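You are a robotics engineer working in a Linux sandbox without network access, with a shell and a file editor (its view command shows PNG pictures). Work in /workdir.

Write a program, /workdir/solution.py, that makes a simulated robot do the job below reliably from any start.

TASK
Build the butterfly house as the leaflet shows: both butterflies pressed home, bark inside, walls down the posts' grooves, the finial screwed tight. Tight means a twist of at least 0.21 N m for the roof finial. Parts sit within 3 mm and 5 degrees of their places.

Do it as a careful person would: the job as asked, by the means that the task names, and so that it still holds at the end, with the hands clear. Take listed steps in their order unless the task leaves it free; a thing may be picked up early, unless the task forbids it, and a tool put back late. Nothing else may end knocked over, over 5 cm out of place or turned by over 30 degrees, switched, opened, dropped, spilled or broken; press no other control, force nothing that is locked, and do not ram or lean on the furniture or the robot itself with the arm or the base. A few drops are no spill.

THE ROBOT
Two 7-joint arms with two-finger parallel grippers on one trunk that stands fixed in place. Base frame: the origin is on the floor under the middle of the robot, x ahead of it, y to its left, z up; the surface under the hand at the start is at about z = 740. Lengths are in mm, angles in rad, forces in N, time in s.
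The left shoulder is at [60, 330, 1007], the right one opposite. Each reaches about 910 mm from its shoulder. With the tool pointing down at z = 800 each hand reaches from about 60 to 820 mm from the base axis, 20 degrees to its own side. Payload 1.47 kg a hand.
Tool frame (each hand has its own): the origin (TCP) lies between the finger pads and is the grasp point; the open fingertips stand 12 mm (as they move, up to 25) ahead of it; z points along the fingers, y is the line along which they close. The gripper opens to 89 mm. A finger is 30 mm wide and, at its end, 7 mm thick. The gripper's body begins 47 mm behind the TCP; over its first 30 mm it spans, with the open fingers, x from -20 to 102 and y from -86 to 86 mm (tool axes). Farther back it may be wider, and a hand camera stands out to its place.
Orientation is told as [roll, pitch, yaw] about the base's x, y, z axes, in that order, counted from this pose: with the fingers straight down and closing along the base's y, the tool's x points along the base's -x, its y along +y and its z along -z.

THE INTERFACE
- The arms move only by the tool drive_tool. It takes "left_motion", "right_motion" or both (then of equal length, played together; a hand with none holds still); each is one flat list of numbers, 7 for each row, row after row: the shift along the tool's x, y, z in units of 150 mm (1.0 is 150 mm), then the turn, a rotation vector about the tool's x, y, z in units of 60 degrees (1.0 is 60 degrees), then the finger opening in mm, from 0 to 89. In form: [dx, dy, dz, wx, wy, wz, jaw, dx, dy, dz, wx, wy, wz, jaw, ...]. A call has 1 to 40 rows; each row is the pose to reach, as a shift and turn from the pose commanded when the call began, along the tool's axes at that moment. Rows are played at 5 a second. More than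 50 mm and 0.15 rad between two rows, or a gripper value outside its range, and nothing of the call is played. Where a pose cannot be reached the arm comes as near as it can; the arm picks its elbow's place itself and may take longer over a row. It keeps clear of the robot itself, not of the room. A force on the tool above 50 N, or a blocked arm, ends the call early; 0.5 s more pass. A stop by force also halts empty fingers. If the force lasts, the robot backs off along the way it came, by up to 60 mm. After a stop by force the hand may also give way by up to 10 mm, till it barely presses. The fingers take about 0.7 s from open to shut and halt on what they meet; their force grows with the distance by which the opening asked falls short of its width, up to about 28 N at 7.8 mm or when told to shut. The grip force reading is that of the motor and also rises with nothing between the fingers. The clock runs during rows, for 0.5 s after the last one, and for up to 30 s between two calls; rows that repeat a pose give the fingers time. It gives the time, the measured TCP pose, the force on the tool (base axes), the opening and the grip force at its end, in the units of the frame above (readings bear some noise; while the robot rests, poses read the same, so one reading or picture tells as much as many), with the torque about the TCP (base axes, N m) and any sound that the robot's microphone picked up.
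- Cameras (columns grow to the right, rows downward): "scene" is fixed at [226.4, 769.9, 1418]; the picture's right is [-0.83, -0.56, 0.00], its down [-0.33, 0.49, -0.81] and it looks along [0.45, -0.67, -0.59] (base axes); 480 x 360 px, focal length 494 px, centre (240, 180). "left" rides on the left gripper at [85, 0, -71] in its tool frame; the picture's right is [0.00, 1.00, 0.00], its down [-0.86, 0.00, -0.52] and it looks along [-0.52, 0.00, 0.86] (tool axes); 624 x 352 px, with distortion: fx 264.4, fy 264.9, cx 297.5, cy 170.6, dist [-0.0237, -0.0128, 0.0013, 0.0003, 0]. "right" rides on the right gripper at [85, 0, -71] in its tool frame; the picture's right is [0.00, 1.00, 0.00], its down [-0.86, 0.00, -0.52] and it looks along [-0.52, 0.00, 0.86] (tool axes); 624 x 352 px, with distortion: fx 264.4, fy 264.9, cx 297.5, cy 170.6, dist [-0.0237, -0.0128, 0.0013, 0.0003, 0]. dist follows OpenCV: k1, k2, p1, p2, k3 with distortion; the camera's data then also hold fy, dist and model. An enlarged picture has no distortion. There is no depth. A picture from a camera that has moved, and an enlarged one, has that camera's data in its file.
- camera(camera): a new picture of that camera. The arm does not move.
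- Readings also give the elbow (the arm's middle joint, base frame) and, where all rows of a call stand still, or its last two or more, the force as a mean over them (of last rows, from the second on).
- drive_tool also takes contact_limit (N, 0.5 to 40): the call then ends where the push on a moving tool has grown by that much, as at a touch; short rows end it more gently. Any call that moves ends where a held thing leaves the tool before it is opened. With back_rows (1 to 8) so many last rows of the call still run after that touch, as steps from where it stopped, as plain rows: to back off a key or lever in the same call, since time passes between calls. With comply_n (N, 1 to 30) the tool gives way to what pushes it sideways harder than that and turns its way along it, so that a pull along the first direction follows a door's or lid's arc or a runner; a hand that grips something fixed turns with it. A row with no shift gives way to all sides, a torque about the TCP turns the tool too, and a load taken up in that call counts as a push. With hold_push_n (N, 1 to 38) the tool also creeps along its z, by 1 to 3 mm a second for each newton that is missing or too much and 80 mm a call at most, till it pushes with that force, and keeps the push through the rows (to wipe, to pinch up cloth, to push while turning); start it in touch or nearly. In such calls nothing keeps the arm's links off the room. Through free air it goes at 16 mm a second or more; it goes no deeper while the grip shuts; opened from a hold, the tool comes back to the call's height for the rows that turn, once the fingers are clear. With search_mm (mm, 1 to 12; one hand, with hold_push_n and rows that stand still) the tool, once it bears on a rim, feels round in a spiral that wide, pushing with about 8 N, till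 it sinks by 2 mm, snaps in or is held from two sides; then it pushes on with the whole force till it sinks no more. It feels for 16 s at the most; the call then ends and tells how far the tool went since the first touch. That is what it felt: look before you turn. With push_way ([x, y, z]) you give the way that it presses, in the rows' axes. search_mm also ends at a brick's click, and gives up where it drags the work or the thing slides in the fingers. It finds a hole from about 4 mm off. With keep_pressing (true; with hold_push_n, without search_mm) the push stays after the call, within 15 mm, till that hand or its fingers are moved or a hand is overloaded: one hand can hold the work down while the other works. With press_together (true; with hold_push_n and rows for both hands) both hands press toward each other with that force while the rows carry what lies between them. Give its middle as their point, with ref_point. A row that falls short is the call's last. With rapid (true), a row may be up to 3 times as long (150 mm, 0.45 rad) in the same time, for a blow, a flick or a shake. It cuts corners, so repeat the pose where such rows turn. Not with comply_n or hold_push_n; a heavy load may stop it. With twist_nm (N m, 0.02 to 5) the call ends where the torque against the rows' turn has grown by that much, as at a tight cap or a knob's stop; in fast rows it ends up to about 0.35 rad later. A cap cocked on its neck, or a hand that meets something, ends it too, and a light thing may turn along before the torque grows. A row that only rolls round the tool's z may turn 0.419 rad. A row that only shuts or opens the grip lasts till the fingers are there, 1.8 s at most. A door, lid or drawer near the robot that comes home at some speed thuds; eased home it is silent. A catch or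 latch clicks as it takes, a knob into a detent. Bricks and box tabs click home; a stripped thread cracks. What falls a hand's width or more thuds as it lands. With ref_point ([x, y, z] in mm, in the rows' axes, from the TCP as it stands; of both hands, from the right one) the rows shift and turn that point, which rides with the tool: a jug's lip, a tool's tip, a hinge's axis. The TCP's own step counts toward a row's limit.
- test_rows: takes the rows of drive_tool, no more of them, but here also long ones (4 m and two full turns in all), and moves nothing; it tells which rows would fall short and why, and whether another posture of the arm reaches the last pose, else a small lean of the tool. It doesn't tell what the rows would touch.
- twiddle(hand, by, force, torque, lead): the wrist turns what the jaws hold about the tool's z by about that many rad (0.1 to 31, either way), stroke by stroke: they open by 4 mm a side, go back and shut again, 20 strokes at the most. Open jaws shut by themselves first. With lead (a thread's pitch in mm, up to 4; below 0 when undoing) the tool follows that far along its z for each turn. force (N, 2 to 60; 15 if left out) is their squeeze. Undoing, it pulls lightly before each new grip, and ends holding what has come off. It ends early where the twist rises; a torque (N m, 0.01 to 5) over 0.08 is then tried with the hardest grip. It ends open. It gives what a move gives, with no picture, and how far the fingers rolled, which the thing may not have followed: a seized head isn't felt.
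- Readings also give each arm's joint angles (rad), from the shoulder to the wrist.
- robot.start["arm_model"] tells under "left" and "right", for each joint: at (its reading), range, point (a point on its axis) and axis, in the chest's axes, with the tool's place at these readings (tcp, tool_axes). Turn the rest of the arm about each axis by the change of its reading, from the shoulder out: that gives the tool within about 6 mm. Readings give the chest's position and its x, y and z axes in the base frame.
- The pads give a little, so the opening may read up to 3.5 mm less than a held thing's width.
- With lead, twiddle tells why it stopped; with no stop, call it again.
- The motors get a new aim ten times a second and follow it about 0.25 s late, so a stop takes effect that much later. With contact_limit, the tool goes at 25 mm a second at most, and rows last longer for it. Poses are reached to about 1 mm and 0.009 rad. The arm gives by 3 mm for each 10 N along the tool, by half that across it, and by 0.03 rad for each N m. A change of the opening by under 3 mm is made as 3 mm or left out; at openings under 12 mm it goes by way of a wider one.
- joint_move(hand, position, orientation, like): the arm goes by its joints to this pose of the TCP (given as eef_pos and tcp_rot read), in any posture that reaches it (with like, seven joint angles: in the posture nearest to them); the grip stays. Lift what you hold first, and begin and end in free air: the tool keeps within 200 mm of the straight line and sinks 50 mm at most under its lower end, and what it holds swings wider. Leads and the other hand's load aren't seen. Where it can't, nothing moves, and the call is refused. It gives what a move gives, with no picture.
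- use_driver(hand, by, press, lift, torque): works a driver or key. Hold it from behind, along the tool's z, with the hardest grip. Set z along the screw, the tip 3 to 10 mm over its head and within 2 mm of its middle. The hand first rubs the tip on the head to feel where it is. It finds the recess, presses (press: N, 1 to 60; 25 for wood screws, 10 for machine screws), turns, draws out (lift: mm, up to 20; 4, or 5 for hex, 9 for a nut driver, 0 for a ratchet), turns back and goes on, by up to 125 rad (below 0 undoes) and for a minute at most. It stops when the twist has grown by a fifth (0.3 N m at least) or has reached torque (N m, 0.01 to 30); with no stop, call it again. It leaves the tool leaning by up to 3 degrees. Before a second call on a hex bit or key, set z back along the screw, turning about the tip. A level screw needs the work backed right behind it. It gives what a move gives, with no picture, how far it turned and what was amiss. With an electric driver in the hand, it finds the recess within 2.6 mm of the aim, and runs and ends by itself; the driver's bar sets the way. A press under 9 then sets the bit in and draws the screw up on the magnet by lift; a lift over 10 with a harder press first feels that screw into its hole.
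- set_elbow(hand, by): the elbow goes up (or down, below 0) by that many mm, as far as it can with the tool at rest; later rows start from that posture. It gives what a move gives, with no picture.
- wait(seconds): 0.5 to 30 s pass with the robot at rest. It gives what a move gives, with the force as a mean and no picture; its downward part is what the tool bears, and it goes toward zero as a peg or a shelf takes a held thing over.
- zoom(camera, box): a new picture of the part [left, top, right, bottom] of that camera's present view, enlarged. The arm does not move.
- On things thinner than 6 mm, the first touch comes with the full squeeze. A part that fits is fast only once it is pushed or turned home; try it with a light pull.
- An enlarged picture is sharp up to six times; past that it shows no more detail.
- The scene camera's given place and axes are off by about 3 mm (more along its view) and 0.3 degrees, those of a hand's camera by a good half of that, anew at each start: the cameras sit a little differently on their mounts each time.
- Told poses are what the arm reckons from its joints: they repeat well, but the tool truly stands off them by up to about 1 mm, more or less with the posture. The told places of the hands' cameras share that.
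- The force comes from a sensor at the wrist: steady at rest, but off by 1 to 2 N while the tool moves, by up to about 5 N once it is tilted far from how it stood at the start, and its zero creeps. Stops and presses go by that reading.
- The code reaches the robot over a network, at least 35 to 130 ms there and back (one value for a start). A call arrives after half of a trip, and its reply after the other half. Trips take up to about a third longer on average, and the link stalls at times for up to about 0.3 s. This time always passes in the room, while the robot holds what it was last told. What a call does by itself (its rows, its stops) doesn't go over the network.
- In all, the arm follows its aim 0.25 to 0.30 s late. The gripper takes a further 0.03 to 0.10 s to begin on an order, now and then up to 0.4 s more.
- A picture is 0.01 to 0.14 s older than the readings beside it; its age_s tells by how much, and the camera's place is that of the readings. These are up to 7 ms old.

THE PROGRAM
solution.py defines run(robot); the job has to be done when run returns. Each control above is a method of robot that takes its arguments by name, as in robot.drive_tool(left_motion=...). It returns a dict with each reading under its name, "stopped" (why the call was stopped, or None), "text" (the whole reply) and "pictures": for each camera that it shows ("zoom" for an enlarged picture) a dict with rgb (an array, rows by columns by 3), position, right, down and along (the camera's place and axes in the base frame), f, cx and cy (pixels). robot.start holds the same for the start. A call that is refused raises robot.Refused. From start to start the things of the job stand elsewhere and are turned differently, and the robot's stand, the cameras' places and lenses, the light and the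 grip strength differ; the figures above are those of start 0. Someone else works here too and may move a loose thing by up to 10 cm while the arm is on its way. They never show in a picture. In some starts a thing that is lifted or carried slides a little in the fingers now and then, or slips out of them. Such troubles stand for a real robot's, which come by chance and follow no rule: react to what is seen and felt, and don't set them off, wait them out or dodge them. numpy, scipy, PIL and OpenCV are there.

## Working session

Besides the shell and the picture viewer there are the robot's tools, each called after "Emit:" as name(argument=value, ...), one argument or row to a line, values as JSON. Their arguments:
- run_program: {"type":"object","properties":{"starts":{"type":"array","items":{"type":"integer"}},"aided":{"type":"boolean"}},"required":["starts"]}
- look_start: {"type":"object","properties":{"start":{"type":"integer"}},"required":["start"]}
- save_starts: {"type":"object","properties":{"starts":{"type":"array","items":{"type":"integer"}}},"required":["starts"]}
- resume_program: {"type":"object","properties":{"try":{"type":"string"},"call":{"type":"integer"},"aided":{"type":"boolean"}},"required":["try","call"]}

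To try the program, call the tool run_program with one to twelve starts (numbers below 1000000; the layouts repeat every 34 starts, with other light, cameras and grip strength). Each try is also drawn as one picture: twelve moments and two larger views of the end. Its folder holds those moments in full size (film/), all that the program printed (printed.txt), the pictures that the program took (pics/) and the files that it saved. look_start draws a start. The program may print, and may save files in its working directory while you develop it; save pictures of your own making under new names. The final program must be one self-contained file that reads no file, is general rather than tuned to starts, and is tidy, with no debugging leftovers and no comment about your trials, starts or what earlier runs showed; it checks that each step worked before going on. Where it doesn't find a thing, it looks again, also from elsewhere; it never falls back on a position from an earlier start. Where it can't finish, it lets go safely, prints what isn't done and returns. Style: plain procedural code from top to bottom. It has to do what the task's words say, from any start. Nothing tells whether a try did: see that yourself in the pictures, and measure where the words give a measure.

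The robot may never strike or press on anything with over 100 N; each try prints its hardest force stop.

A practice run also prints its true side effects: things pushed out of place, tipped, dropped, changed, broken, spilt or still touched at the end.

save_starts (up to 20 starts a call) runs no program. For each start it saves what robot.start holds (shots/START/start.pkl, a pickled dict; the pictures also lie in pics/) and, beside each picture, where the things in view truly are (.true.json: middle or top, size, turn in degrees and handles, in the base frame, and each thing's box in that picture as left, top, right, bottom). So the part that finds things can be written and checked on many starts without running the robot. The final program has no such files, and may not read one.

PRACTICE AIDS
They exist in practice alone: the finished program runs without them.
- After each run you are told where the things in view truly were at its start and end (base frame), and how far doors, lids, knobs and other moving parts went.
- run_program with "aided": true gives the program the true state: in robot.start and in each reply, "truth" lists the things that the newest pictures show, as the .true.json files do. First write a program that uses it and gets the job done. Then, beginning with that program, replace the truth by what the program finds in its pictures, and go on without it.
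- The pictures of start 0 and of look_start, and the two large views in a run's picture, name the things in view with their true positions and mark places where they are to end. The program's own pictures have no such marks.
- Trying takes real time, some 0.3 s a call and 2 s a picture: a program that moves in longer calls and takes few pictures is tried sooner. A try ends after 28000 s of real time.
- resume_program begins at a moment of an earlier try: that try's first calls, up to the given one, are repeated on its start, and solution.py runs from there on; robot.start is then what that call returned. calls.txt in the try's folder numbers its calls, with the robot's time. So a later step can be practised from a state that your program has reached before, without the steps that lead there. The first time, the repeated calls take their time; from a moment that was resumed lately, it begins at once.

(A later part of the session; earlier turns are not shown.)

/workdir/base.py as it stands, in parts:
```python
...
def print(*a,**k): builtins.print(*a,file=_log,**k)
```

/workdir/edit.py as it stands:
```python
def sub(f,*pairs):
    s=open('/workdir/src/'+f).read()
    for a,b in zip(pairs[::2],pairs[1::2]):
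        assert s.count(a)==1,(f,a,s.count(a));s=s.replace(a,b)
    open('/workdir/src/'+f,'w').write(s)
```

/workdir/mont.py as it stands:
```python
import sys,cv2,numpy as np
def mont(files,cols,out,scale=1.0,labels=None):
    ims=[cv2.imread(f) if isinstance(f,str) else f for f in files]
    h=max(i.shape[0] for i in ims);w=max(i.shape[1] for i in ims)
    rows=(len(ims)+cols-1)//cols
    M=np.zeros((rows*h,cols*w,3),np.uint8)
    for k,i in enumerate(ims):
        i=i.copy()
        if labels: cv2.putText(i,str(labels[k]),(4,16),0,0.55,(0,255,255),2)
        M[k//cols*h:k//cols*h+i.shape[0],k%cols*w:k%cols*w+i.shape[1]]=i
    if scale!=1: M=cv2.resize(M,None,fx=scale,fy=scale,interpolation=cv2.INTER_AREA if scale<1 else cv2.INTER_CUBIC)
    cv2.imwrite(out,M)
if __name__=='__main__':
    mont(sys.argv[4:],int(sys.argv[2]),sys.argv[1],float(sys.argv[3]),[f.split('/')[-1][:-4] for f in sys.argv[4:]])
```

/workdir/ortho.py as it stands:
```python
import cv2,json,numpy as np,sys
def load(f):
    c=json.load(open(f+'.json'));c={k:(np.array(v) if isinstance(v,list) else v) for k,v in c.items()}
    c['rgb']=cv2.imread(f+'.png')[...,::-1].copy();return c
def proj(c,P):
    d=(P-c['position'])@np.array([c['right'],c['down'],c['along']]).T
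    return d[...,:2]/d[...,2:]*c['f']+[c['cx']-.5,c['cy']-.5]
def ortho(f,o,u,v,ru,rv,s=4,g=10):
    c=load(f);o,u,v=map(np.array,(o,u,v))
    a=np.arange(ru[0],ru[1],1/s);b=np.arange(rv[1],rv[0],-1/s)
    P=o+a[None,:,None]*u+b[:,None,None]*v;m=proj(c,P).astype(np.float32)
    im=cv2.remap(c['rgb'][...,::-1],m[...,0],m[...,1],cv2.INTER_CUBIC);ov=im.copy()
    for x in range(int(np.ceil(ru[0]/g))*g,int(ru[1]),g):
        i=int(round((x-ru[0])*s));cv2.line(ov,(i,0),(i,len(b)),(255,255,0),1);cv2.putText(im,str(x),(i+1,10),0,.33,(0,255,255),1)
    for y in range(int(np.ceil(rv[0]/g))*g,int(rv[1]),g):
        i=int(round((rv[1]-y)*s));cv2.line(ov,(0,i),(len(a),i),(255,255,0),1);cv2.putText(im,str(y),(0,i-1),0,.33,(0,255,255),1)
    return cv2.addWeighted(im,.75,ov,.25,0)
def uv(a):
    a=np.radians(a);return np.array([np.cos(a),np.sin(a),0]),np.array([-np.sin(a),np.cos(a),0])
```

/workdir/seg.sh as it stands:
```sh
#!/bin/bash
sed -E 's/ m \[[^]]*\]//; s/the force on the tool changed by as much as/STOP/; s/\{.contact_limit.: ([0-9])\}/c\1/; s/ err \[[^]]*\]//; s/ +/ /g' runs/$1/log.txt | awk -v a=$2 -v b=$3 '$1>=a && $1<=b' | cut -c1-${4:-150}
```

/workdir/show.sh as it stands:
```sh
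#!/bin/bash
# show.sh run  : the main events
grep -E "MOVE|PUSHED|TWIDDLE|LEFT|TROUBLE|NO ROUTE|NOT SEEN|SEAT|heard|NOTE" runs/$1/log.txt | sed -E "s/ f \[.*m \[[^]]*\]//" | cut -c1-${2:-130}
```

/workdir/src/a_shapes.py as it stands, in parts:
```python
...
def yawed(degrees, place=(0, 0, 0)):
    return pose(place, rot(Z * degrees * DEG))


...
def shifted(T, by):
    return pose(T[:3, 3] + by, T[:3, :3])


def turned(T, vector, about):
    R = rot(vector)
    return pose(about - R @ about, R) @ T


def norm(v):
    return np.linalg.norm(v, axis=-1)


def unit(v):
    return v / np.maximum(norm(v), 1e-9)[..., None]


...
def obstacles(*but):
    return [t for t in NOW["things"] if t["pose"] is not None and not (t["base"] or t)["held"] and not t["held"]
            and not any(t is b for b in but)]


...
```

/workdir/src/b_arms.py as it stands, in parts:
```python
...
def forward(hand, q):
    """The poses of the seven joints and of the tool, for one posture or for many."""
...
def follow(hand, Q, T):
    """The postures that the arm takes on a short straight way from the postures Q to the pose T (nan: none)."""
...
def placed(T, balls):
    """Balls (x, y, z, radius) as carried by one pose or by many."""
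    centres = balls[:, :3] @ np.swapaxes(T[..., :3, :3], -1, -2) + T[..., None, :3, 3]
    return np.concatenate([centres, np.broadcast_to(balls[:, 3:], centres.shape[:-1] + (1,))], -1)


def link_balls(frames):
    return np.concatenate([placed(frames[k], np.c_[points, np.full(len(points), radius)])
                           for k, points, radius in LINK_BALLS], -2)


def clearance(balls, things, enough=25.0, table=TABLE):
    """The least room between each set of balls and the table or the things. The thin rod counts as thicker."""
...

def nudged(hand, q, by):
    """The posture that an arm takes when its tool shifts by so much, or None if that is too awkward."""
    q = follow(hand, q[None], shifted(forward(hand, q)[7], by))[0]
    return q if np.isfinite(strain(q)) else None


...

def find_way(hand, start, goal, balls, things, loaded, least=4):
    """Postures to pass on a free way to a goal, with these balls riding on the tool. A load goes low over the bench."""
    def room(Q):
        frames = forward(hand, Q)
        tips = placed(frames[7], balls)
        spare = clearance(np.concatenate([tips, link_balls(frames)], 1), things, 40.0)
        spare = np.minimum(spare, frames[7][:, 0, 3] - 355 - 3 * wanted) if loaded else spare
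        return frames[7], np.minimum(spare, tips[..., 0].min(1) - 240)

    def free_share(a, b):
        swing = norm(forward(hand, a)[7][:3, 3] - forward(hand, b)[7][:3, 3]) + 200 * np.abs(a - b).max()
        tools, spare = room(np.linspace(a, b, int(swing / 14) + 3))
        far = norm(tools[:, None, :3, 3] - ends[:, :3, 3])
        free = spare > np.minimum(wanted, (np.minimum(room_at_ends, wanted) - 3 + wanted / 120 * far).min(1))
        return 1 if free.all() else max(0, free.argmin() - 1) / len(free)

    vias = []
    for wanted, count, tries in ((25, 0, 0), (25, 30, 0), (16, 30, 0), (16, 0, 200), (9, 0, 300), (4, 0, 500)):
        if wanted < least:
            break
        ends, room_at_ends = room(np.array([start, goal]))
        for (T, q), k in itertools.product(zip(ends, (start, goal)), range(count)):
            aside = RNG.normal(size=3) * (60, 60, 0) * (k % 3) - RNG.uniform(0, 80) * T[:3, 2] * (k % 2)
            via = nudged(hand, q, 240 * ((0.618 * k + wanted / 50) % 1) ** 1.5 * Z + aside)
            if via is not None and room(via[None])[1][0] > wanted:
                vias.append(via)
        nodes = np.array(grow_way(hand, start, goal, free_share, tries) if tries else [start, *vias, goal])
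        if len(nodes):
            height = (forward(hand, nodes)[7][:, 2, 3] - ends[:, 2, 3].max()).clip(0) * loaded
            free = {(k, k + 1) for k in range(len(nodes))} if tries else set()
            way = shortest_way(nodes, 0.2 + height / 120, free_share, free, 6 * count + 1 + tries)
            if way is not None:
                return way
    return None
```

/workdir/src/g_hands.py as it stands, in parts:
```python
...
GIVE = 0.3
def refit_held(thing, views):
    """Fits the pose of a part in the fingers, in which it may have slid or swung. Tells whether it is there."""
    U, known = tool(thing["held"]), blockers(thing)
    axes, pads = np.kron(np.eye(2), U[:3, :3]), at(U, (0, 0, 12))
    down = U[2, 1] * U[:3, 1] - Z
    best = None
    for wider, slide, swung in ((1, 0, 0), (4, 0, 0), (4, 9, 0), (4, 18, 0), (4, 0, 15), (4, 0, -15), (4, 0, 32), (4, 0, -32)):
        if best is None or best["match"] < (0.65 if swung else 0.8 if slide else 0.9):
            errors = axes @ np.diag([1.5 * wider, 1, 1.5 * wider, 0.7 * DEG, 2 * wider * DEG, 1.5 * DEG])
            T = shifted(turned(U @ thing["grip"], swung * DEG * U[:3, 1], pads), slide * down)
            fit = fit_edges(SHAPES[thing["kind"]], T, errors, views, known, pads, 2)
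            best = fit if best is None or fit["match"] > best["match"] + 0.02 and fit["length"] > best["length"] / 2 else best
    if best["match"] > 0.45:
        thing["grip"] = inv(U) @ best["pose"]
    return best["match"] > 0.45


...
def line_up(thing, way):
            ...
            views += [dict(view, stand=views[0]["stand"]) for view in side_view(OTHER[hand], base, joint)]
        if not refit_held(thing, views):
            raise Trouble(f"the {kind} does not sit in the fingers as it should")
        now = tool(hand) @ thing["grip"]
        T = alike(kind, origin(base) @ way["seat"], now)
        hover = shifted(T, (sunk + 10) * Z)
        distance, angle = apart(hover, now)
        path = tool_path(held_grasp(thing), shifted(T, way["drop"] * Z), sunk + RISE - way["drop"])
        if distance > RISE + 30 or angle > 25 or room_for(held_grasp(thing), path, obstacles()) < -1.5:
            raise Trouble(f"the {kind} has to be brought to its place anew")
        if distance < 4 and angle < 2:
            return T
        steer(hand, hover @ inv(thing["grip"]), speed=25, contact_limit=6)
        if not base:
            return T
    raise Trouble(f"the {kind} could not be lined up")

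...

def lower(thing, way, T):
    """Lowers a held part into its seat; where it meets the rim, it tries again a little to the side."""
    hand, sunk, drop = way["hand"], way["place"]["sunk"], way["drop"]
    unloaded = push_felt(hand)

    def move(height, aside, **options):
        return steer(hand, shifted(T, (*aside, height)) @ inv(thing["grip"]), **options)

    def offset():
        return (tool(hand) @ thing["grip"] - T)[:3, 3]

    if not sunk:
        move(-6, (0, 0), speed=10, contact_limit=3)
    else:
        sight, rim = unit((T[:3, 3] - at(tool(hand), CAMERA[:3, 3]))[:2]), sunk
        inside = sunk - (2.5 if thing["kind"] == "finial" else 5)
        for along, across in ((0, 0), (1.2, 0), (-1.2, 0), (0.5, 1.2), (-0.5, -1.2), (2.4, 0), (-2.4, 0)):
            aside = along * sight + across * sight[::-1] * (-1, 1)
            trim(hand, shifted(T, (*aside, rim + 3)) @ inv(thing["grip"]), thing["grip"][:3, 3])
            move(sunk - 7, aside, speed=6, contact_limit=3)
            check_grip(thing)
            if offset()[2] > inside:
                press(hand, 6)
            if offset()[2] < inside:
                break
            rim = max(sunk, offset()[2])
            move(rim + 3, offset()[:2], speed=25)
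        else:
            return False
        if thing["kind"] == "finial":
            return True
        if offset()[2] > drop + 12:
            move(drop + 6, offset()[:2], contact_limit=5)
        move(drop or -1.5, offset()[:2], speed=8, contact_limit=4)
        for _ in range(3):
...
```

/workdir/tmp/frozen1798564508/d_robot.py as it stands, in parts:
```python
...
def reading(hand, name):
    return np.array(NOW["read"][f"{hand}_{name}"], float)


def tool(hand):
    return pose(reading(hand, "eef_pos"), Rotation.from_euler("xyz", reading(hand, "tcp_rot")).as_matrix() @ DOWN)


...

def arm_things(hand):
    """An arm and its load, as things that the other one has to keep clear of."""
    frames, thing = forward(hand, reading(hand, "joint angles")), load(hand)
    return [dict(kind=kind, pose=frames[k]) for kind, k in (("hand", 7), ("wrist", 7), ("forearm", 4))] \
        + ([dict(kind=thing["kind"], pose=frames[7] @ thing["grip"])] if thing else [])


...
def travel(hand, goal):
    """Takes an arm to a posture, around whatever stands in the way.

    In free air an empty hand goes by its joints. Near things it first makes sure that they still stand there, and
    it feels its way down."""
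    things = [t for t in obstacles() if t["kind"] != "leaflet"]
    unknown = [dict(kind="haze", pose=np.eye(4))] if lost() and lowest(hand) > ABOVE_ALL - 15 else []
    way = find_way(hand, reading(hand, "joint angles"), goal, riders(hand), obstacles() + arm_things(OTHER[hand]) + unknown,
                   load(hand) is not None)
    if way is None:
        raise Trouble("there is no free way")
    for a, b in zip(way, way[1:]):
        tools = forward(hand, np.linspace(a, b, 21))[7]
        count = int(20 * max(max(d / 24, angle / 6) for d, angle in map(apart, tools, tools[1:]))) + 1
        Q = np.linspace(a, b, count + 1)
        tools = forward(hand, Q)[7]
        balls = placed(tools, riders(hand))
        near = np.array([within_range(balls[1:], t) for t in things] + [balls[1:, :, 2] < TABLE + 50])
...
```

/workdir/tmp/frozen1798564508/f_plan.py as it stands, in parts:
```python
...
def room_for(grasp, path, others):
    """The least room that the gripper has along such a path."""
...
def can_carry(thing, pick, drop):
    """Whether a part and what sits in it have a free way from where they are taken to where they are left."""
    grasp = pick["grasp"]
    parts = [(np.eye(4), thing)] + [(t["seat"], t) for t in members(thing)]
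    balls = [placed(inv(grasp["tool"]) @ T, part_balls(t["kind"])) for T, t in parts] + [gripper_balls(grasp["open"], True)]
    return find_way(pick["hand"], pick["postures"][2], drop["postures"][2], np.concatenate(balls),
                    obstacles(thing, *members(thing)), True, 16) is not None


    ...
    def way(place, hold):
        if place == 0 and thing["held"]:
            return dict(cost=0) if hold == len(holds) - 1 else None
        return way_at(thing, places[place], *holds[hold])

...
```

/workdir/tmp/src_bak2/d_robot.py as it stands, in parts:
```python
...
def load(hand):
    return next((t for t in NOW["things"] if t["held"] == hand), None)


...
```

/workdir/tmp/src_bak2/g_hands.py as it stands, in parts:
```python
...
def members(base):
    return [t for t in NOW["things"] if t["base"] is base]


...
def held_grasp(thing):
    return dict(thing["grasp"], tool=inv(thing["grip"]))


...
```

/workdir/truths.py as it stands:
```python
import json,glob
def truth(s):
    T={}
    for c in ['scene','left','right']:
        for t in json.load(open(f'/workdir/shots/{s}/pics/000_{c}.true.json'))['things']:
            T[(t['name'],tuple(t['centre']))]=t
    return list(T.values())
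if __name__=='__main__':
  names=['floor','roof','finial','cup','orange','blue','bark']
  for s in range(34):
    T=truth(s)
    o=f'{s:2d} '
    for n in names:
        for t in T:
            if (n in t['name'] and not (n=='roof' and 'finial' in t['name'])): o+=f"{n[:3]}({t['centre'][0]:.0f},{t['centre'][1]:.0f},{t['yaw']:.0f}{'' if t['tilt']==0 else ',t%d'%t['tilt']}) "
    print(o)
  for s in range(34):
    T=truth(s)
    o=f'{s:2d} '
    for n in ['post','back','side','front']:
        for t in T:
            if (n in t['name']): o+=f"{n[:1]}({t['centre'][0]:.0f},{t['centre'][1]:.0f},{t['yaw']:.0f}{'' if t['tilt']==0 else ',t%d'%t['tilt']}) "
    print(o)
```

```bash
cd /workdir && python - <<'E'
from edit import sub
sub('g_hands.py','''room_for(held_grasp(thing), path, obstacles()) < -1.5:''','''room_for(held_grasp(thing), path, obstacles()) < (-1.5 if base else -5):''',
'''def lower(thing, way, T):
    """Lowers a held part into its seat; where it meets the rim, it tries again a little to the side."""''',
'''def likeliest_offset(touches):
    """Where a seat most likely is, from where a part has met its rim: near the seat it sits lower, on its chamfer."""
    grid = np.mgrid[-4:4.1:0.25, -4:4.1:0.25].reshape(2, -1).T
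    misfit = (norm(grid) / 1.5) ** 2
    if len(touches):
        off = norm(grid[:, None] - touches[:, :2])
        misfit += (touches[:, 2] + (2.4 - off).clip(0)).var(1) * len(touches) / 0.09 + 8 * np.exp(-(off / 0.8) ** 2).sum(1)
    return grid[misfit.argmin()]


def lower(thing, way, T):
    """Lowers a held part into its seat; where it meets the rim, it tries again a little to the side."""''',
'''        sight, rim = unit((T[:3, 3] - at(tool(hand), CAMERA[:3, 3]))[:2]), sunk
        inside = sunk - (2.5 if thing["kind"] == "finial" else 5)
        for along, across in ((0, 0), (1.2, 0), (-1.2, 0), (0.5, 1.2), (-0.5, -1.2), (2.4, 0), (-2.4, 0)):
            aside = along * sight + across * sight[::-1] * (-1, 1)
''','''        touches, rim = [], sunk
        inside = sunk - (2.5 if thing["kind"] == "finial" else 5)
        for _ in range(8):
            aside = likeliest_offset(np.array(touches))
''',
'''            rim = max(sunk, offset()[2])
''','''            touches.append(offset() - (0, 0, GIVE * (reading(hand, "ft_force")[2] - unloaded) / 3))
            rim = max(sunk, offset()[2])
''')
E
./seg.sh 019_start11 120 260 175 | grep -v -E "is_gone|wait" | cut -c1-160 | tail -42;  ./seg.sh 019_start11 760 775 175 | grep -v -E "is_gone|wait"
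```

```text
 175.8 FIT refit_held floor m0.44 len1055 moved 4.2 mm 0.8 deg [528.3 56.2 769.1 100.2 -0.6 0.3] vs truth [-1.4 5.8 -5.1]
 175.8 FIT refit_held floor m0.44 len1029 moved 8.0 mm 1.6 deg [529.4 48.1 752.3 100.6 1.4 0.4] vs truth [ -0.9 2.2 -21.9]
 175.8 FIT refit_held floor m0.46 len1072 moved 48.9 mm 12.2 deg [527.3 61.4 778.6 99.1 -2.9 0.4] vs truth [-1.4 5.7 4.3]
 175.8 FIT refit_held floor m0.33 len1522 moved 8.8 mm 0.3 deg [538.5 6.6 787.1 100.2 14.9 -0.2] vs truth [ 2. -11.7 9.1]
 175.8 FIT refit_held floor m0.45 len1044 moved 104.5 mm 26.3 deg [526.3 67.8 779. 99.8 -5.7 0.3] vs truth [-1.5 6.7 4.2]
 175.8 FIT refit_held floor m0.36 len855 moved 38.1 mm 10.0 deg [557.3 -88.2 828.1 101.7 41.9 0.6] vs truth [ 11.4 -56.7 22.6]
 175.8 TROUBLE the floor does not sit in the fingers as it should
 179.0 #131 joint r at [ 575.3 -230. 1149.9] gap 88.8 f [-0.8, -0.3, -0.1] 
 179.0 travelled, posture off 0.04
 180.1 NOTE put down floor
 183.2 #149 drive l at [ 527.1 70.8 1038.1] gap 6.0 f [0.8, -0.1, -3.7] 
 185.6 #152 drive l at [ 570.1 60.3 1034.9] gap 6.0 f [0.3, 0.0, -3.1] 
 192.2 #157 drive {'contact_limit': 10} l at [ 669.6 50.7 1001.8] gap 6.0 f [0.6, -0.1, -3.4] 
 192.2 travelled, posture off 0.08
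 195.7 #158 drive c4 l at [670.7 50.1 967.2] gap 6.0 f [0.3, -0.2, -2.2] STOP 
 196.6 #159 drive l at [670.2 50.3 967.1] gap 20.0 f [0.6, 0.0, -0.3] 
 196.6 NOTE lost floor
 198.4 #160 drive l at [ 666.1 70.6 1023. ] gap 20.0 f [0.2, -0.1, -0.7] 
 199.8 #161 drive l at [ 666.1 70.5 1023.3] gap 88.8 f [0.4, -0.2, -0.4] 
 200.6 #162 joint l at [ 666.2 70.5 1039.3] gap 88.8 f [0.2, -0.1, -0.4] 
 200.6 travelled, posture off 0.00
 202.4 #163 joint l at [ 629.1 156.3 1107.3] gap 88.8 f [-0.1, 0.0, -0.5] 
 204.1 #164 joint l at [ 575. 230.6 1149.5] gap 88.8 f [-0.1, 0.1, -1.0] 
 204.1 travelled, posture off 0.05
 205.1 NOTE found floor [671. 48. 738. 87. 0. -0.] None vs truth 1.9 mm 0.3 deg
 205.1 NOTE rehearse [671. 48. 87.] 4.0 []
 205.1 NOTE rehearse [530. 55. 90.] 0.0 ['floor']
 205.1 MOVE floor right 20 6 [671. 48. 738. 87. 0. -0.]
 238.7 #196 joint l at [ 420.1 489.8 1130.2] gap 88.8 f [0.6, 0.0, -0.6] 
 238.7 travelled, posture off 0.02
 240.1 #197 drive r at [ 575.2 -229.8 1149.6] gap 20.0 f [-0.2, 0.2, -0.2] 
 242.1 #198 joint r at [ 637.3 -107.6 1101.3] gap 19.6 f [-0.1, 0.1, -0.2] 
 244.0 #199 joint r at [ 658. 16.5 1029.8] gap 19.6 f [-0.1, 0.1, -0.2] 
 245.2 #200 drive {'contact_limit': 10} r at [ 657.7 29.2 1021.7] gap 19.6 f [-0.1, 0.0, -0.3] 
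 245.2 travelled, posture off 0.02
 246.3 FIT refit floor m0.94 len1480 moved 0.9 mm 0.1 deg [672.2 47.9 740.1 87.2 0.1 0. ] vs truth [1.3 0.5 0.1]
 247.2 #203 drive r at [ 659.8 28. 1023.2] gap 19.6 f [-0.1, 0.0, 0.0] 
 251.2 #205 drive c5 r at [670.6 46. 967.4] gap 19.6 f [0.0, 0.0, 0.1] 
 252.2 #206 drive r at [670.5 46. 967. ] gap 6.0 f [-0.5, 0.0, 0.0] 
 253.7 #207 drive r at [ 670.6 46.2 1011.2] gap 6.0 f [0.1, -0.6, -3.3] 
 253.7 took
 257.2 #213 drive r at [ 572.9 56.4 1009.5] gap 6.0 f [-0.2, 0.2, -2.7] 
 765.2 #657 drive {'contact_limit': 10} l at [610.9 112.4 963. ] gap 40.0 f [0.8, -0.3, -0.6] 
 767.8 #660 drive l at [530.8 121.1 962.7] gap 40.0 f [0.4, 0.0, -0.5] 
 772.4 #663 drive {'contact_limit': 10} l at [529.7 81.7 905.6] gap 40.0 f [0.6, -0.3, -0.5] 
 772.4 travelled, posture off 0.17
 773.4 FIT refit floor m0.85 len5718 moved 2.1 mm 0.3 deg [529. 54.6 739.9 89.5 0.1 0.1] vs truth [-0.7 -0.5 -0.1]
 773.4 FIT side_view floor m0.85 len4748 moved 2.9 mm 0.4 deg [529.3 54.6 737. 89.7 0.5 0.1] vs truth [-0.4 0.4 -3. ]
 773.4 FIT refit_held bark m0.85 len1551 moved 0.9 mm 0.7 deg [529.6 75.1 795.6 179.7 0.3 -0.4] vs truth [-0.7 -1.3 0.1]
 773.4 FIT refit_held bark m0.85 len1548 moved 0.9 mm 1.1 deg [529.6 75.2 795.6 179.7 0.3 -0.9] vs truth [-0.7 -1.8 0.1]
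 773.4 TROUBLE the bark has to be brought to its place anew
```

```bash
cd /workdir && ./show.sh 019_start11 150 | awk '$1<300' | grep -v "NOTE found";  ./show.sh 019_start11 150 | awk '$1>600 && $1<900'; ./seg.sh 019_start11 165 176 175 | head -12; ls runs/019_start11/fits | grep refit_held_floor; python -c "
from dev import *
import glob
f=sorted(glob.glob('runs/019_start11/fits/*refit_held_floor.jpg'))
im=np.hstack([cv2.imread(x) for x in f[:2]]);cv2.imwrite('tmp/a.png',im)"
```

```text
  44.7 NOTE rehearse [ 690.   39. -177.] 1.4 []
  44.7 NOTE rehearse [580.  55.  90.] 0.4 ['floor']
  44.7 NOTE rehearse [600.  85.  90.] 0.4 ['floor']
  44.7 NOTE rehearse [530.  55. 100.] 0.0 ['orange butterfly', 'floor']
  44.7 MOVE orange butterfly left 60 47.5 [438.  37. 747. 134.   0.  80.]
 132.3 LEFT True [-0.  0.  0.] bark rack drop 0
 135.8 SEAT [  18.     0.9    8.8 -179.9   -0.     1.1]
 135.8 MOVE floor left 20 6 [ 690.   39.  739. -177.    0.    0.]
 175.8 TROUBLE the floor does not sit in the fingers as it should
 180.1 NOTE put down floor
 196.6 NOTE lost floor
 205.1 NOTE rehearse [671.  48.  87.] 4.0 []
 205.1 NOTE rehearse [530.  55.  90.] 0.0 ['floor']
 205.1 MOVE floor right 20 6 [671.  48. 738.  87.   0.  -0.]
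 268.4 LEFT True [0.8 1.4 0.4] None drop 0
 271.8 SEAT [529.4  54.3 739.9  89.7   0.1   0.1]
 271.8 MOVE cup right 0 30 [ 751. -347.  739. -118.   -1.    1.]
 290.6 TROUBLE the fingers did not get hold of the cup
 297.9 NOTE lost cup
 624.5 #539 drive  l at [637.6 104.  831.2] gap 0.0  {'heard': 'snap'}
 627.7 PUSHED blue butterfly 2.0 snap
 627.7 MOVE bark right 35 40 [ 518. -185.  747.    1.   -0.   -1.]
 679.5 LEFT True [-0.  -0.1 -0.4] floor drop 0
 682.9 SEAT [-18.1   0.    8.3 -89.8   0.   -0.4]
 682.9 MOVE bark right 0 40 [ 518. -135.  748.    1.   -0.   -1.]
 725.1 LEFT True [ 0.1 -0.2  1.2] bark rack drop 0
 728.5 SEAT [-40.2   0.1   8.6  90.   -0.    1.3]
 728.5 MOVE bark left 35 40 [ 520. -186.  748.    1.   -0.    1.]
 773.4 TROUBLE the bark has to be brought to its place anew
 827.0 LEFT True [ 0.6 -0.2  0.4] bark rack drop 0
 830.3 SEAT [-39.    0.2   8.3 -90.    0.1   0.5]
 830.3 MOVE bark left 35 40 [ 518. -187.  748. -179.   -0.    0.]
 875.7 LEFT True [ 0.1 -0.1 -0.1] floor drop 0
 879.0 SEAT [18.4 -0.4  8.3 90.4  0.2 -0.7]
 879.0 MOVE post left 0 20 [544. 318. 749.  59.  -0.   0.]
 165.9 #124 drive {'contact_limit': 10} l at [ 571.3 55.4 1074.5] gap 6.0 f [-0.2, -0.1, -3.3] 
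 167.7 #125 drive l at [ 550.1 56.7 1080. ] gap 6.0 f [0.2, 0.1, -3.5] 
 169.5 #126 drive l at [ 529.5 57.3 1086.4] gap 6.0 f [0.7, 0.0, -3.0] 
 173.5 #127 drive {'contact_limit': 10} l at [ 529.3 58.4 1001.7] gap 6.0 f [0.6, -0.1, -3.5] 
 174.8 #128 joint l at [ 529.7 57.7 1001.1] gap 6.0 f [0.2, -0.1, -3.2] 
 174.8 travelled, posture off 0.04
 175.8 #129 wait {'seconds': 0.5} l at [ 529.5 57.6 1001.1] gap 6.0 f [0.5, 0.0, -3.0] 
 175.8 FIT refit_held floor m0.44 len1079 moved 4.7 mm 1.2 deg [527.9 58.8 774.4 99.7 -1.1 0.3] vs truth [-1.6 7.2 0.2]
 175.8 FIT refit_held floor m0.45 len1061 moved 8.1 mm 2.7 deg [527.4 61.3 778.7 99.2 -2.6 0.3] vs truth [-1.4 6.3 4.4]
 175.8 FIT refit_held floor m0.44 len1055 moved 4.2 mm 0.8 deg [528.3 56.2 769.1 100.2 -0.6 0.3] vs truth [-1.4 5.8 -5.1]
 175.8 FIT refit_held floor m0.44 len1029 moved 8.0 mm 1.6 deg [529.4 48.1 752.3 100.6 1.4 0.4] vs truth [ -0.9 2.2 -21.9]
 175.8 FIT refit_held floor m0.46 len1072 moved 48.9 mm 12.2 deg [527.3 61.4 778.6 99.1 -2.9 0.4] vs truth [-1.4 5.7 4.3]
0130_refit_held_floor.jpg
0130_refit_held_floor.pkl
0221_refit_held_floor.jpg
0221_refit_held_floor.pkl
```

View /workdir/tmp/a.png

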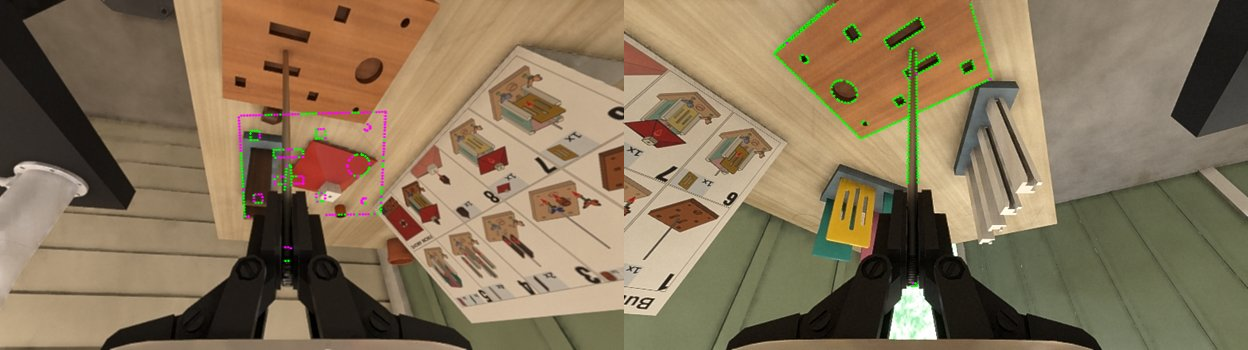

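```bash
cd /workdir && cp -r src tmp/src_bak5 && python - <<'E'
from edit import sub
sub('g_hands.py','''< (-1.5 if base else -5):''','''< (-2.5 if base else -5):''',
'''    """Fits the pose of a part in the fingers, in which it may have slid or swung. Tells whether it is there."""''',
'''    """Fits the pose of a part in the fingers, in which it may have slid, swung or spun. Tells whether it is there."""''',
'''    for wider, slide, swung in ((1, 0, 0), (4, 0, 0), (4, 9, 0), (4, 18, 0), (4, 0, 15), (4, 0, -15), (4, 0, 32), (4, 0, -32)):
        if best is None or best["match"] < (0.65 if swung else 0.8 if slide else 0.9):
            errors = axes @ np.diag([1.5 * wider, 1, 1.5 * wider, 0.7 * DEG, 2 * wider * DEG, 1.5 * DEG])
            T = shifted(turned(U @ thing["grip"], swung * DEG * U[:3, 1], pads), slide * down)
''','''    tries = [(1, 0, 0, 0)] + [(4, slide, 0, 0) for slide in (0, 9, 18)] + [(4, 0, swung, 0) for swung in (15, -15, 32, -32)]
    tries += [(4, 0, 0, spun) for spun in (7, -7, 14, -14, 21, -21, 28, -28) if thing["kind"] == "floor"]
    for wider, slide, swung, spun in tries:
        if best is None or best["match"] < (0.65 if swung or spun else 0.8 if slide else 0.9):
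            errors = axes @ np.diag([1.5 * wider, 1, 1.5 * wider, 0.7 * DEG, 2 * wider * DEG, 1.5 * DEG])
            T = shifted(turned(U @ thing["grip"] @ yawed(spun), swung * DEG * U[:3, 1], pads), slide * down)
''')
sub('b_arms.py','''def nudged(hand, q, by):
    """The posture that an arm takes when its tool shifts by so much, or None if that is too awkward."""
    q = follow(hand, q[None], shifted(forward(hand, q)[7], by))[0]
''','''def nudged(hand, q, by, yaw=0.0):
    """The posture that an arm takes when its tool shifts and turns by so much, or None if that is too awkward."""
    T = forward(hand, q)[7]
    q = follow(hand, q[None], shifted(turned(T, yaw * Z, T[:3, 3]), by))[0]
''',
'''        target = nudged(hand, own[RNG.integers(len(own))][-1], RNG.normal((0, 0, 50), 70) * (*[k % 3 > 0] * 2, 1)) if k % 4 < 2 \\
            else start + RNG.random() * (goal - start) + RNG.normal(size=7) * RNG.uniform(0.1, 0.7)
''','''        if k % 6 < 4:
            by = RNG.normal((0, 0, 40), 70) * (1, 1, 1) if k % 5 else RNG.uniform(20, 150) * Z
            target = nudged(hand, own[RNG.integers(len(own))][-1], by, RNG.normal(0, 0.5) * (k % 5 > 2))
        else:
            target = start + RNG.random() * (goal - start) + RNG.normal(size=7) * RNG.uniform(0.1, 0.7)
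'''.replace(' * (1, 1, 1)',''),
'''def find_way(hand, start, goal, balls, things, loaded, least=4):
    """Postures to pass on a free way to a goal, with these balls riding on the tool. A load goes low over the bench."""
    def room(Q):
        frames = forward(hand, Q)
        tips = placed(frames[7], balls)
        spare = clearance(np.concatenate([tips, link_balls(frames)], 1), things, 40.0)
        spare = np.minimum(spare, frames[7][:, 0, 3] - 355 - 3 * wanted) if loaded else spare
        return frames[7], np.minimum(spare, tips[..., 0].min(1) - 240)
''','''def find_way(hand, start, goal, balls, things, sway=None, least=4):
    """Postures to pass on a free way to a goal, with these balls riding on the tool.

    With a sway there is a load: it goes low over the bench, and tilts by at most so many degrees more than it has to."""
    ends = forward(hand, np.array([start, goal]))[7]

    def tilts(tools):
        return np.arccos((tools[:, 2, :3] @ ends[:, 2, :3].T).clip(-1, 1)).sum(1) / DEG / 2

    def room(Q):
        frames = forward(hand, Q)
        tools, tips = frames[7], placed(frames[7], balls)
        spare = np.minimum(clearance(np.concatenate([tips, link_balls(frames)], 1), things, 40.0), tips[..., 0].min(1) - 240)
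        if sway:
            spare = np.minimum(spare, tools[:, 0, 3] - 355 - 3 * wanted)
            spare[(tilts(tools) > tilts(ends)[0] + sway) | (tools[:, 2, 3] > max(1100, *ends[:, 2, 3]) + 90)] = -np.inf
        return tools, spare
''',
'''        ends, room_at_ends = room(np.array([start, goal]))
''','''        room_at_ends = room(np.array([start, goal]))[1]
''',
'''.clip(0) * loaded''','''.clip(0) * bool(sway)''')
sub('d_robot.py','''                   load(hand) is not None)
''','''                   load(hand) and sway_of(load(hand)))
''',
'''def arm_things(hand):''','''def sway_of(thing):
    """By how many degrees a thing may tilt on its way."""
    return 10 if members(thing) else 20 if thing["kind"] == "floor" else 40


def arm_things(hand):''')
sub('f_plan.py','''obstacles(thing, *members(thing)), True, 16)''','''obstacles(thing, *members(thing)), sway_of(thing), 16)''')
E
cat t21.py; cat smoke.py; cat mock.py; cat t6.py
```

```text
from dev import *
for f in sys.argv[1:]:
    a=pickle.load(open(f,'rb'));t=time.time();w=find_way(*a)
    if w is not None: T=forward(a[0],np.concatenate([np.linspace(p,q,9) for p,q in zip(w,w[1:])]))[7];tilt=np.arccos(((T[:,:3,:3]@T[0,2,:3])[:,2]).clip(-1,1)).max()/DEG
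    print(f[-16:],'%.1fs'%(time.time()-t),None if w is None else ('tilt %.0f'%tilt,forward(a[0],w)[7][:,:3,3].round().astype(int).tolist()))
"runs the job against the kinematic stand-in with fits that always agree"
import dev,mock,os,sys,runpy,numpy as np,time,pickle
from truths import truth
dev.fit_edges=lambda m,T0,e,v,b,about=None,searches=1: dict(pose=T0,match=.9,errors=e,about=T0[:3,3],length=999)
dev.holds=lambda h,w: dev.NOW['gap'][h]==0
dev.look_for_lost=lambda:True
dev.screw_on=lambda t,f,h:(t.update(done=True),dev.let_go(t,f,h))
def pd(t):
    dev.log('NOTE put down',t['kind']);dev.set_gap(t['held'],89);p=next(dev.table_spots(t,dev.resting(t['kind'],*dev.RESTS.get(t['kind'],[(0,0)])[0]),dev.obstacles(t),1));dev.seat_in(t,None,p['poses'][0])
dev.put_down=pd
os.chdir('/workdir/tmp');dev.spy(False);dev.narrate()
for n in sys.argv[1:] or ['0']:
    os.environ['START']=n;dev.LOGF[0]=open(f'smoke{n}.txt','w');t=time.time();dev.begin(mock.Robot(int(n)));dev.world(truth(int(n)))
    if os.environ.get('SITED'): dev.NOW['things']=pickle.load(open(f'sited{n}.pkl','rb'));dev.NOW['site']=dev.things_of('floor')[0]['pose']
    dev.build();print(n,'%.0fs'%(time.time()-t),'sim %.0f'%dev.NOW['read']['t'],[t['kind'] for t in dev.NOW['things'] if not t['done'] and t['kind'] not in('leaflet','floor',*dev.SEATS)],flush=True)
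"kinematic stand-in for smoke tests"
import pickle,sys,runpy,os
import dev as D
import numpy as np
from scipy.spatial.transform import Rotation
class Robot:
    class Refused(Exception): pass
    def __init__(s,n=0):
        s.start=pickle.load(open(f'/workdir/shots/{n}/start.pkl','rb'));s.r=dict(s.start);s.q={h:np.array(s.start[h+'_joint angles']) for h in D.HANDS}
    def out(s,**k):
        for h in D.HANDS:
            T=D.forward(h,s.q[h])[7];s.r[h+'_eef_pos']=T[:3,3].tolist();s.r[h+'_tcp_rot']=Rotation.from_matrix(T[:3,:3]@D.DOWN).as_euler('xyz').tolist();s.r[h+'_joint angles']=s.q[h].tolist()
        return dict(s.r,**k)
    def joint_move(s,hand,position,orientation,like):
        s.r['t']+=.7+np.abs(s.q[hand]-like).max();s.q[hand]=np.array(like);return s.out()
    def twiddle(s,**k): return s.out(stopped='tight',text='')
    def wait(s,seconds):
        s.r['t']+=seconds;return s.out()
    def drive_tool(s,**k):
        for h in D.HANDS:
            if h+'_motion' in k:
                rows=np.reshape(k[h+'_motion'],(-1,7));T0=D.forward(h,s.q[h])[7];assert len(rows)<=40
                for r in rows:
                    s.q[h]=D.follow(h,s.q[h][None],T0@D.pose(r[:3]*150,D.rot(r[3:6]*60*D.DEG)))[0];s.r[h+'_finger_gap']=r[6] or D.NOW.get('w',0);s.r['t']+=.2
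                assert np.isfinite(s.q[h]).all()
        return s.out(**(dict(heard='snap') if sys._getframe(3).f_code.co_name=='glide' and sys._getframe(4).f_code.co_name=='push_home' or sys._getframe(4).f_code.co_name=='glide' and sys._getframe(5).f_code.co_name=='push_home' else {}))
    def zoom(s,camera,box):
        T=D.forward(camera,s.q[camera])[7]@D.CAMERA;k=624/(box[2]-box[0])
        return s.out(pictures=dict(zoom=dict(rgb=np.full((350,624,3),128,np.uint8),position=T[:3,3],right=T[:3,0],down=T[:3,1],along=T[:3,2],f=264.4*k,cx=(297.5-box[0])*k,cy=(170.6-box[1])*k)))
class SurveyRobot(Robot):
    "zooms are made from the saved tiles (first station only)"
    def __init__(s,n):
        super().__init__(n);s.vs=D.survey_data(n)[0];s.zooms=0
        for h in D.HANDS: s.r[h+'_finger_gap']=[v for v in s.vs if v['hand']==h][0]['gap']
    def out(s,**k):
        r=super().out(**k)
        for h in D.HANDS:
            T=[v for v in s.vs if v['hand']==h][0]['tool']
            if D.norm(T[:3,3]-r[h+'_eef_pos'])<4: r[h+'_eef_pos']=T[:3,3].tolist();r[h+'_tcp_rot']=Rotation.from_matrix(T[:3,:3]@D.DOWN).as_euler('xyz').tolist()
        return r
    def zoom(s,camera,box):
        s.zooms+=1;vs=[v for v in s.vs if v['hand']==camera and v['tag']!='park'];C=D.inv(vs[0]['from base'])
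        if D.norm(D.forward(camera,s.q[camera])[7][:3,3]-vs[0]['tool'][:3,3])>4: return super().zoom(camera,box)
        if tuple(box)==(130,200,470,352):
            v=vs[-1];return s.out(pictures=dict(zoom=dict(rgb=v['rgb'],position=C[:3,3],right=C[:3,0],down=C[:3,1],along=C[:3,2],f=v['f'],cx=v['centre'][0]+.5,cy=v['centre'][1]+.5)))
        c=(np.reshape(box,(2,2))-(297.5,170.6))/264.4;u=c.copy()
        for _ in range(8): r2=(u**2).sum(1,keepdims=True);u=c/(1-.0237*r2-.0128*r2**2)
        f=min(624/(u[1,0]-u[0,0]),350/(u[1,1]-u[0,1]));cc=np.array([312,175])-u.mean(0)*f
        xy=(np.stack(np.meshgrid(np.arange(624)+.5,np.arange(350)+.5),-1)-cc)/f;im=np.zeros((350,624,3),np.uint8)
        for v in sorted(vs,key=lambda v:v['f']):
            px=xy*v['f']+v['centre'];ok=D.in_picture(v,px);src=v['rgb'] if v['f']<1.5*f else D.cv2.GaussianBlur(v['rgb'],(0,0),.6*v['f']/f)
            im[ok]=D.cv2.remap(src,px.astype(np.float32),None,D.cv2.INTER_CUBIC)[ok]
        return s.out(pictures=dict(zoom=dict(rgb=im,position=C[:3,3],right=C[:3,0],down=C[:3,1],along=C[:3,2],f=f,cx=cc[0],cy=cc[1])))
if __name__=='__main__':
    os.chdir('/workdir/tmp')
    for n in sys.argv[1:] or [0]: runpy.run_path('/workdir/solution.py')['run'](Robot(int(n)))
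"offline siting and routes; caches the sited world"
import dev
from dev import *
from truths import truth
for s in map(int,sys.argv[1:]):
    world(truth(s));fl=things_of('floor')[0];t0=time.time();out=[];moved=[]
    for hop in range(3):
        m,mv=rehearse(fl,fl['pose']);best=(m+.5*(fl['pose'][0,3]>595),mv,fl['pose']);out.append(m)
        for T in itertools.islice(floor_spots(fl),12):
            if best[0]>0:
                r=rehearse(fl,T);out.append(r[0]);best=min(best,(*r,T),key=lambda o:o[0])
        for t,a,b in best[1]: seat_in(t,b['place']['base'],b['pose']);moved.append(t['kind'][:3]+str(a['grasp']['lean']))
        if not all(best[:2]): break
    pickle.dump(NOW['things'],open(f'tmp/sited{s}.pkl','wb'))
    o=[]
    for step in STEPS:
        while found:=next_route(open_seats(step,fl),fl):
            t,seat,r=found;set_pose(t,fl['pose']@seat[1]);note_done(t,seat,fl)
            o.append(seat[0][:2]+':'+'>'.join(a['hand'][0]+str(a['grasp']['lean']) for a,b in r)+('>ANY' if r[0][1] is ANYWHERE else ''))
        o+=[x[0].upper() for x in open_seats(step,fl)]
    print(s,'%.0fs'%(time.time()-t0),out,ypr(best[2])[[0,1,3]].round().astype(int),moved,' '.join(x for x in o if x.count('>')>1 or 'ANY' in x or x.isupper()),flush=True)
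```

```bash
cd /workdir && export OMP_NUM_THREADS=1 && cat > t21.py <<'E'
from dev import *
for f in sys.argv[1:]:
    a=list(pickle.load(open(f,'rb')));t=time.time()
    if a[5] is True: a[5]=20 if len(a[3])>1200 and np.ptp(a[3][:,2])>330 else 40
    w=find_way(*a)
    if w is not None: T=forward(a[0],np.concatenate([np.linspace(p,q,9) for p,q in zip(w,w[1:])]))[7];tilt=np.arccos(((T[:,:3,:3]@T[0,2,:3])[:,2]).clip(-1,1)).max()/DEG
    print(f[-16:],a[5],'%.1fs'%(time.time()-t),None if w is None else ('tilt %.0f'%tilt,'n',len(w),'top %.0f'%T[:,2,3].max()))
E
ls runs/019*/noway*.pkl runs/02*/noway*.pkl tmp/noway*.pkl 2>/dev/null | wc -l; timeout 550 python t21.py $(ls runs/019*/noway*.pkl runs/02*/noway*.pkl| awk 'NR%3==1')
```

```text
40
noway32_1091.pkl 40 1.2s ('tilt 23', 'n', 4, 'top 1112')
noway32_1398.pkl 40 9.0s ('tilt 93', 'n', 4, 'top 1114')
noway32_1489.pkl 40 9.5s ('tilt 93', 'n', 5, 'top 1014')
/noway32_265.pkl 40 0.8s ('tilt 36', 'n', 5, 'top 1184')
/noway32_385.pkl 40 2.6s ('tilt 37', 'n', 6, 'top 1148')
/noway8_1065.pkl 40 10.5s ('tilt 39', 'n', 6, 'top 1165')
8/noway8_634.pkl 40 3.6s ('tilt 5', 'n', 7, 'top 1053')
8/noway8_772.pkl 40 4.5s ('tilt 4', 'n', 5, 'top 1103')
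8/noway8_958.pkl 40 4.3s ('tilt 4', 'n', 5, 'top 1157')
/noway9_1049.pkl 40 0.6s ('tilt 3', 'n', 5, 'top 1119')
```

```bash
cd /workdir && cat make.py; export OMP_NUM_THREADS=1; (timeout 560 python smoke.py 8 32 2 > tmp/sm_a.txt 2>&1 &) ; timeout 560 python smoke.py 5 9 17 > tmp/sm_b.txt 2>&1; sleep 20; cat tmp/sm_a.txt tmp/sm_b.txt
```

```text
"make.py: the final file. make.py dev: the same with logging (a frozen copy of src)"
import sys,glob,shutil,os,time
if len(sys.argv)>1:
    d='/workdir/tmp/frozen%d'%time.time();shutil.copytree('/workdir/src',d)
    open('/workdir/solution.py','w').write("""import sys,os; sys.path.insert(0,'/workdir'); os.environ['SRC']='%s'
import dev as D
def run(robot):
    if 'left' not in robot.start.get('pictures',{}): robot.start['pictures']=D.pickle.load(open('/workdir/shots/%%d/start.pkl'%%(D.start_no()%%34),'rb'))['pictures']
    D.spy();D.narrate();D.run(robot);D.log('NOTE end',[t['kind'] for t in D.NOW['things'] if not t['done']][5:])
"""%d)
else: open('/workdir/solution.py','w').write(''.join(open(f).read() for f in sorted(glob.glob('/workdir/src/*.py'))))
8 113s sim 591 []
5 90s sim 505 []
9 77s sim 561 []
17 73s sim 533 []
```

```bash
cd /workdir && cat tmp/sm_a.txt; grep -E "MOVE|TROUBLE|NOTE|LEFT" tmp/smoke32.txt | cut -c1-150 | head -60; for s in 8 5 9 17; do grep -cE "TROUBLE" tmp/smoke$s.txt; done
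```

```text
8 113s sim 591 []
32 157s sim 546 []
2 75s sim 495 []
   0.0 NOTE rehearse [718.  64. -89.] 3.0 []
   0.0 NOTE rehearse [580.  70.  90.] inf []
   0.0 NOTE no way left [ 716.   66. 1012.  121.   20.  180.] [ 581.  112. 1002.  -80.   20. -180.]
   0.0 NOTE rehearse [580. 115.  70.] 1.0 ['floor']
   0.0 NOTE rehearse [560.  55. 160.] inf []
   0.0 NOTE no way left [ 716.   66. 1012.  121.   20.  180.] [ 587.  114. 1002. -170.   20.  180.]
   0.0 NOTE rehearse [590. 115. -20.] 1.0 ['floor']
   0.0 NOTE rehearse [590.  40. 130.] inf []
   0.0 NOTE no way left [ 716.   66. 1012.  121.   20.  180.] [ 588.   98. 1002. -130.   20. -180.]
   0.0 NOTE rehearse [590. 100.  20.] 1.0 ['floor']
   0.0 MOVE floor left 20 6 [718.  64. 740. -89.   0.   0.]
  24.0 LEFT True [-0.  0. -6.] None drop 0
  25.5 NOTE rehearse [580. 115.  70.] 1.0 []
  25.5 NOTE rehearse [580.  70.  90.] 0.0 ['floor']
  25.5 MOVE floor left 0 6 [580. 115. 740.  70.   0.   0.]
  41.0 LEFT True [-0.  0. -6.] None drop 0
  42.5 MOVE cup right 20 30 [ 478. -330.  740.  -51.    0.    0.]
  65.9 LEFT True [-0.  -0.  -1.5] floor drop 0
  67.4 MOVE orange butterfly right 60 47.5 [ 815. -306.  745.  -69.    0.   80.]
  89.6 LEFT True [-0.  -0.  -1.5] bark rack drop 0
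  91.1 MOVE orange butterfly right 20 33.5 [ 507. -233.  749. -136.    0.    0.]
 114.1 LEFT True [-0.  -0.  -1.5] floor drop 0
 126.9 MOVE blue butterfly right 40 47.5 [ 692. -248.  745.  -30.    0.   80.]
 153.6 LEFT True [-0.  -0.  -1.5] bark rack drop 0
 155.1 MOVE blue butterfly left 0 33.5 [ 509. -166.  749.  -91.    0.    0.]
 180.6 LEFT True [-0.   0.  -1.5] floor drop 0
 187.7 MOVE bark right 35 40 [ 510. -107.  748.   -1.    0.    0.]
 210.7 LEFT True [-0.  -0.  -1.5] floor drop 0
 212.2 MOVE bark left 35 40 [511. -57. 748.  -1.   0.   0.]
 235.0 LEFT True [-0.   0.  -1.5] floor drop 0
 236.5 MOVE post left 0 20 [513. 276. 748.  67.   0.   0.]
 257.4 LEFT True [-0.   0.  -1.5] floor drop 0
 258.9 MOVE post left 0 20 [494. 230. 748.  67.   0.   0.]
 281.0 LEFT True [-0.  -0.  -1.5] floor drop 0
 282.5 MOVE post left 0 20 [475. 184. 748. 157.   0.   0.]
 300.8 LEFT True [-0.  -0.  -1.5] floor drop 0
 302.3 MOVE post right 0 20 [456. 137. 748. 157.   0.   0.]
 331.2 LEFT True [ 0.  -0.  -1.5] floor drop 0
 332.7 MOVE side wall left 0 80 [ 713.  226.  746. -111.    0.    0.]
 357.1 LEFT True [ 0. -0. 33.] floor drop 33
 358.6 MOVE side wall left 0 80 [ 656.  358.  746. -111.    0.    0.]
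 378.0 LEFT True [-0.  0. 33.] floor drop 33
 379.5 MOVE back wall left 10 80 [ 750.  323.  746. -111.    0.    0.]
 406.6 LEFT True [-0.  -0.1 39. ] floor drop 39
 408.1 MOVE front wall left 0 80 [ 620.  261.  746. -111.    0.    0.]
 426.6 LEFT True [-0.  0. 33.] floor drop 33
 428.1 MOVE roof right 20 32 [ 704. -116.  740.   -4.    0.    0.]
 449.7 LEFT True [-0.  -0.  -1.5] floor drop 0
 451.2 MOVE finial right 60 28.6 [ 571. -248.  755.  136.    0.   92.]
 474.1 LEFT True [-0. -0. -6.] None drop 0
 475.6 MOVE finial left 45 28.6 [ 665. -100.  755.   90.    0.  -91.]
 520.9 LEFT True [-0. -0. -6.] None drop 0
 522.4 MOVE finial left 0 28.6 [545. 400. 740. 150.   0.   0.]
 545.3 LEFT True [-0.  0.  4.] floor drop 0
0
0
0
0
```

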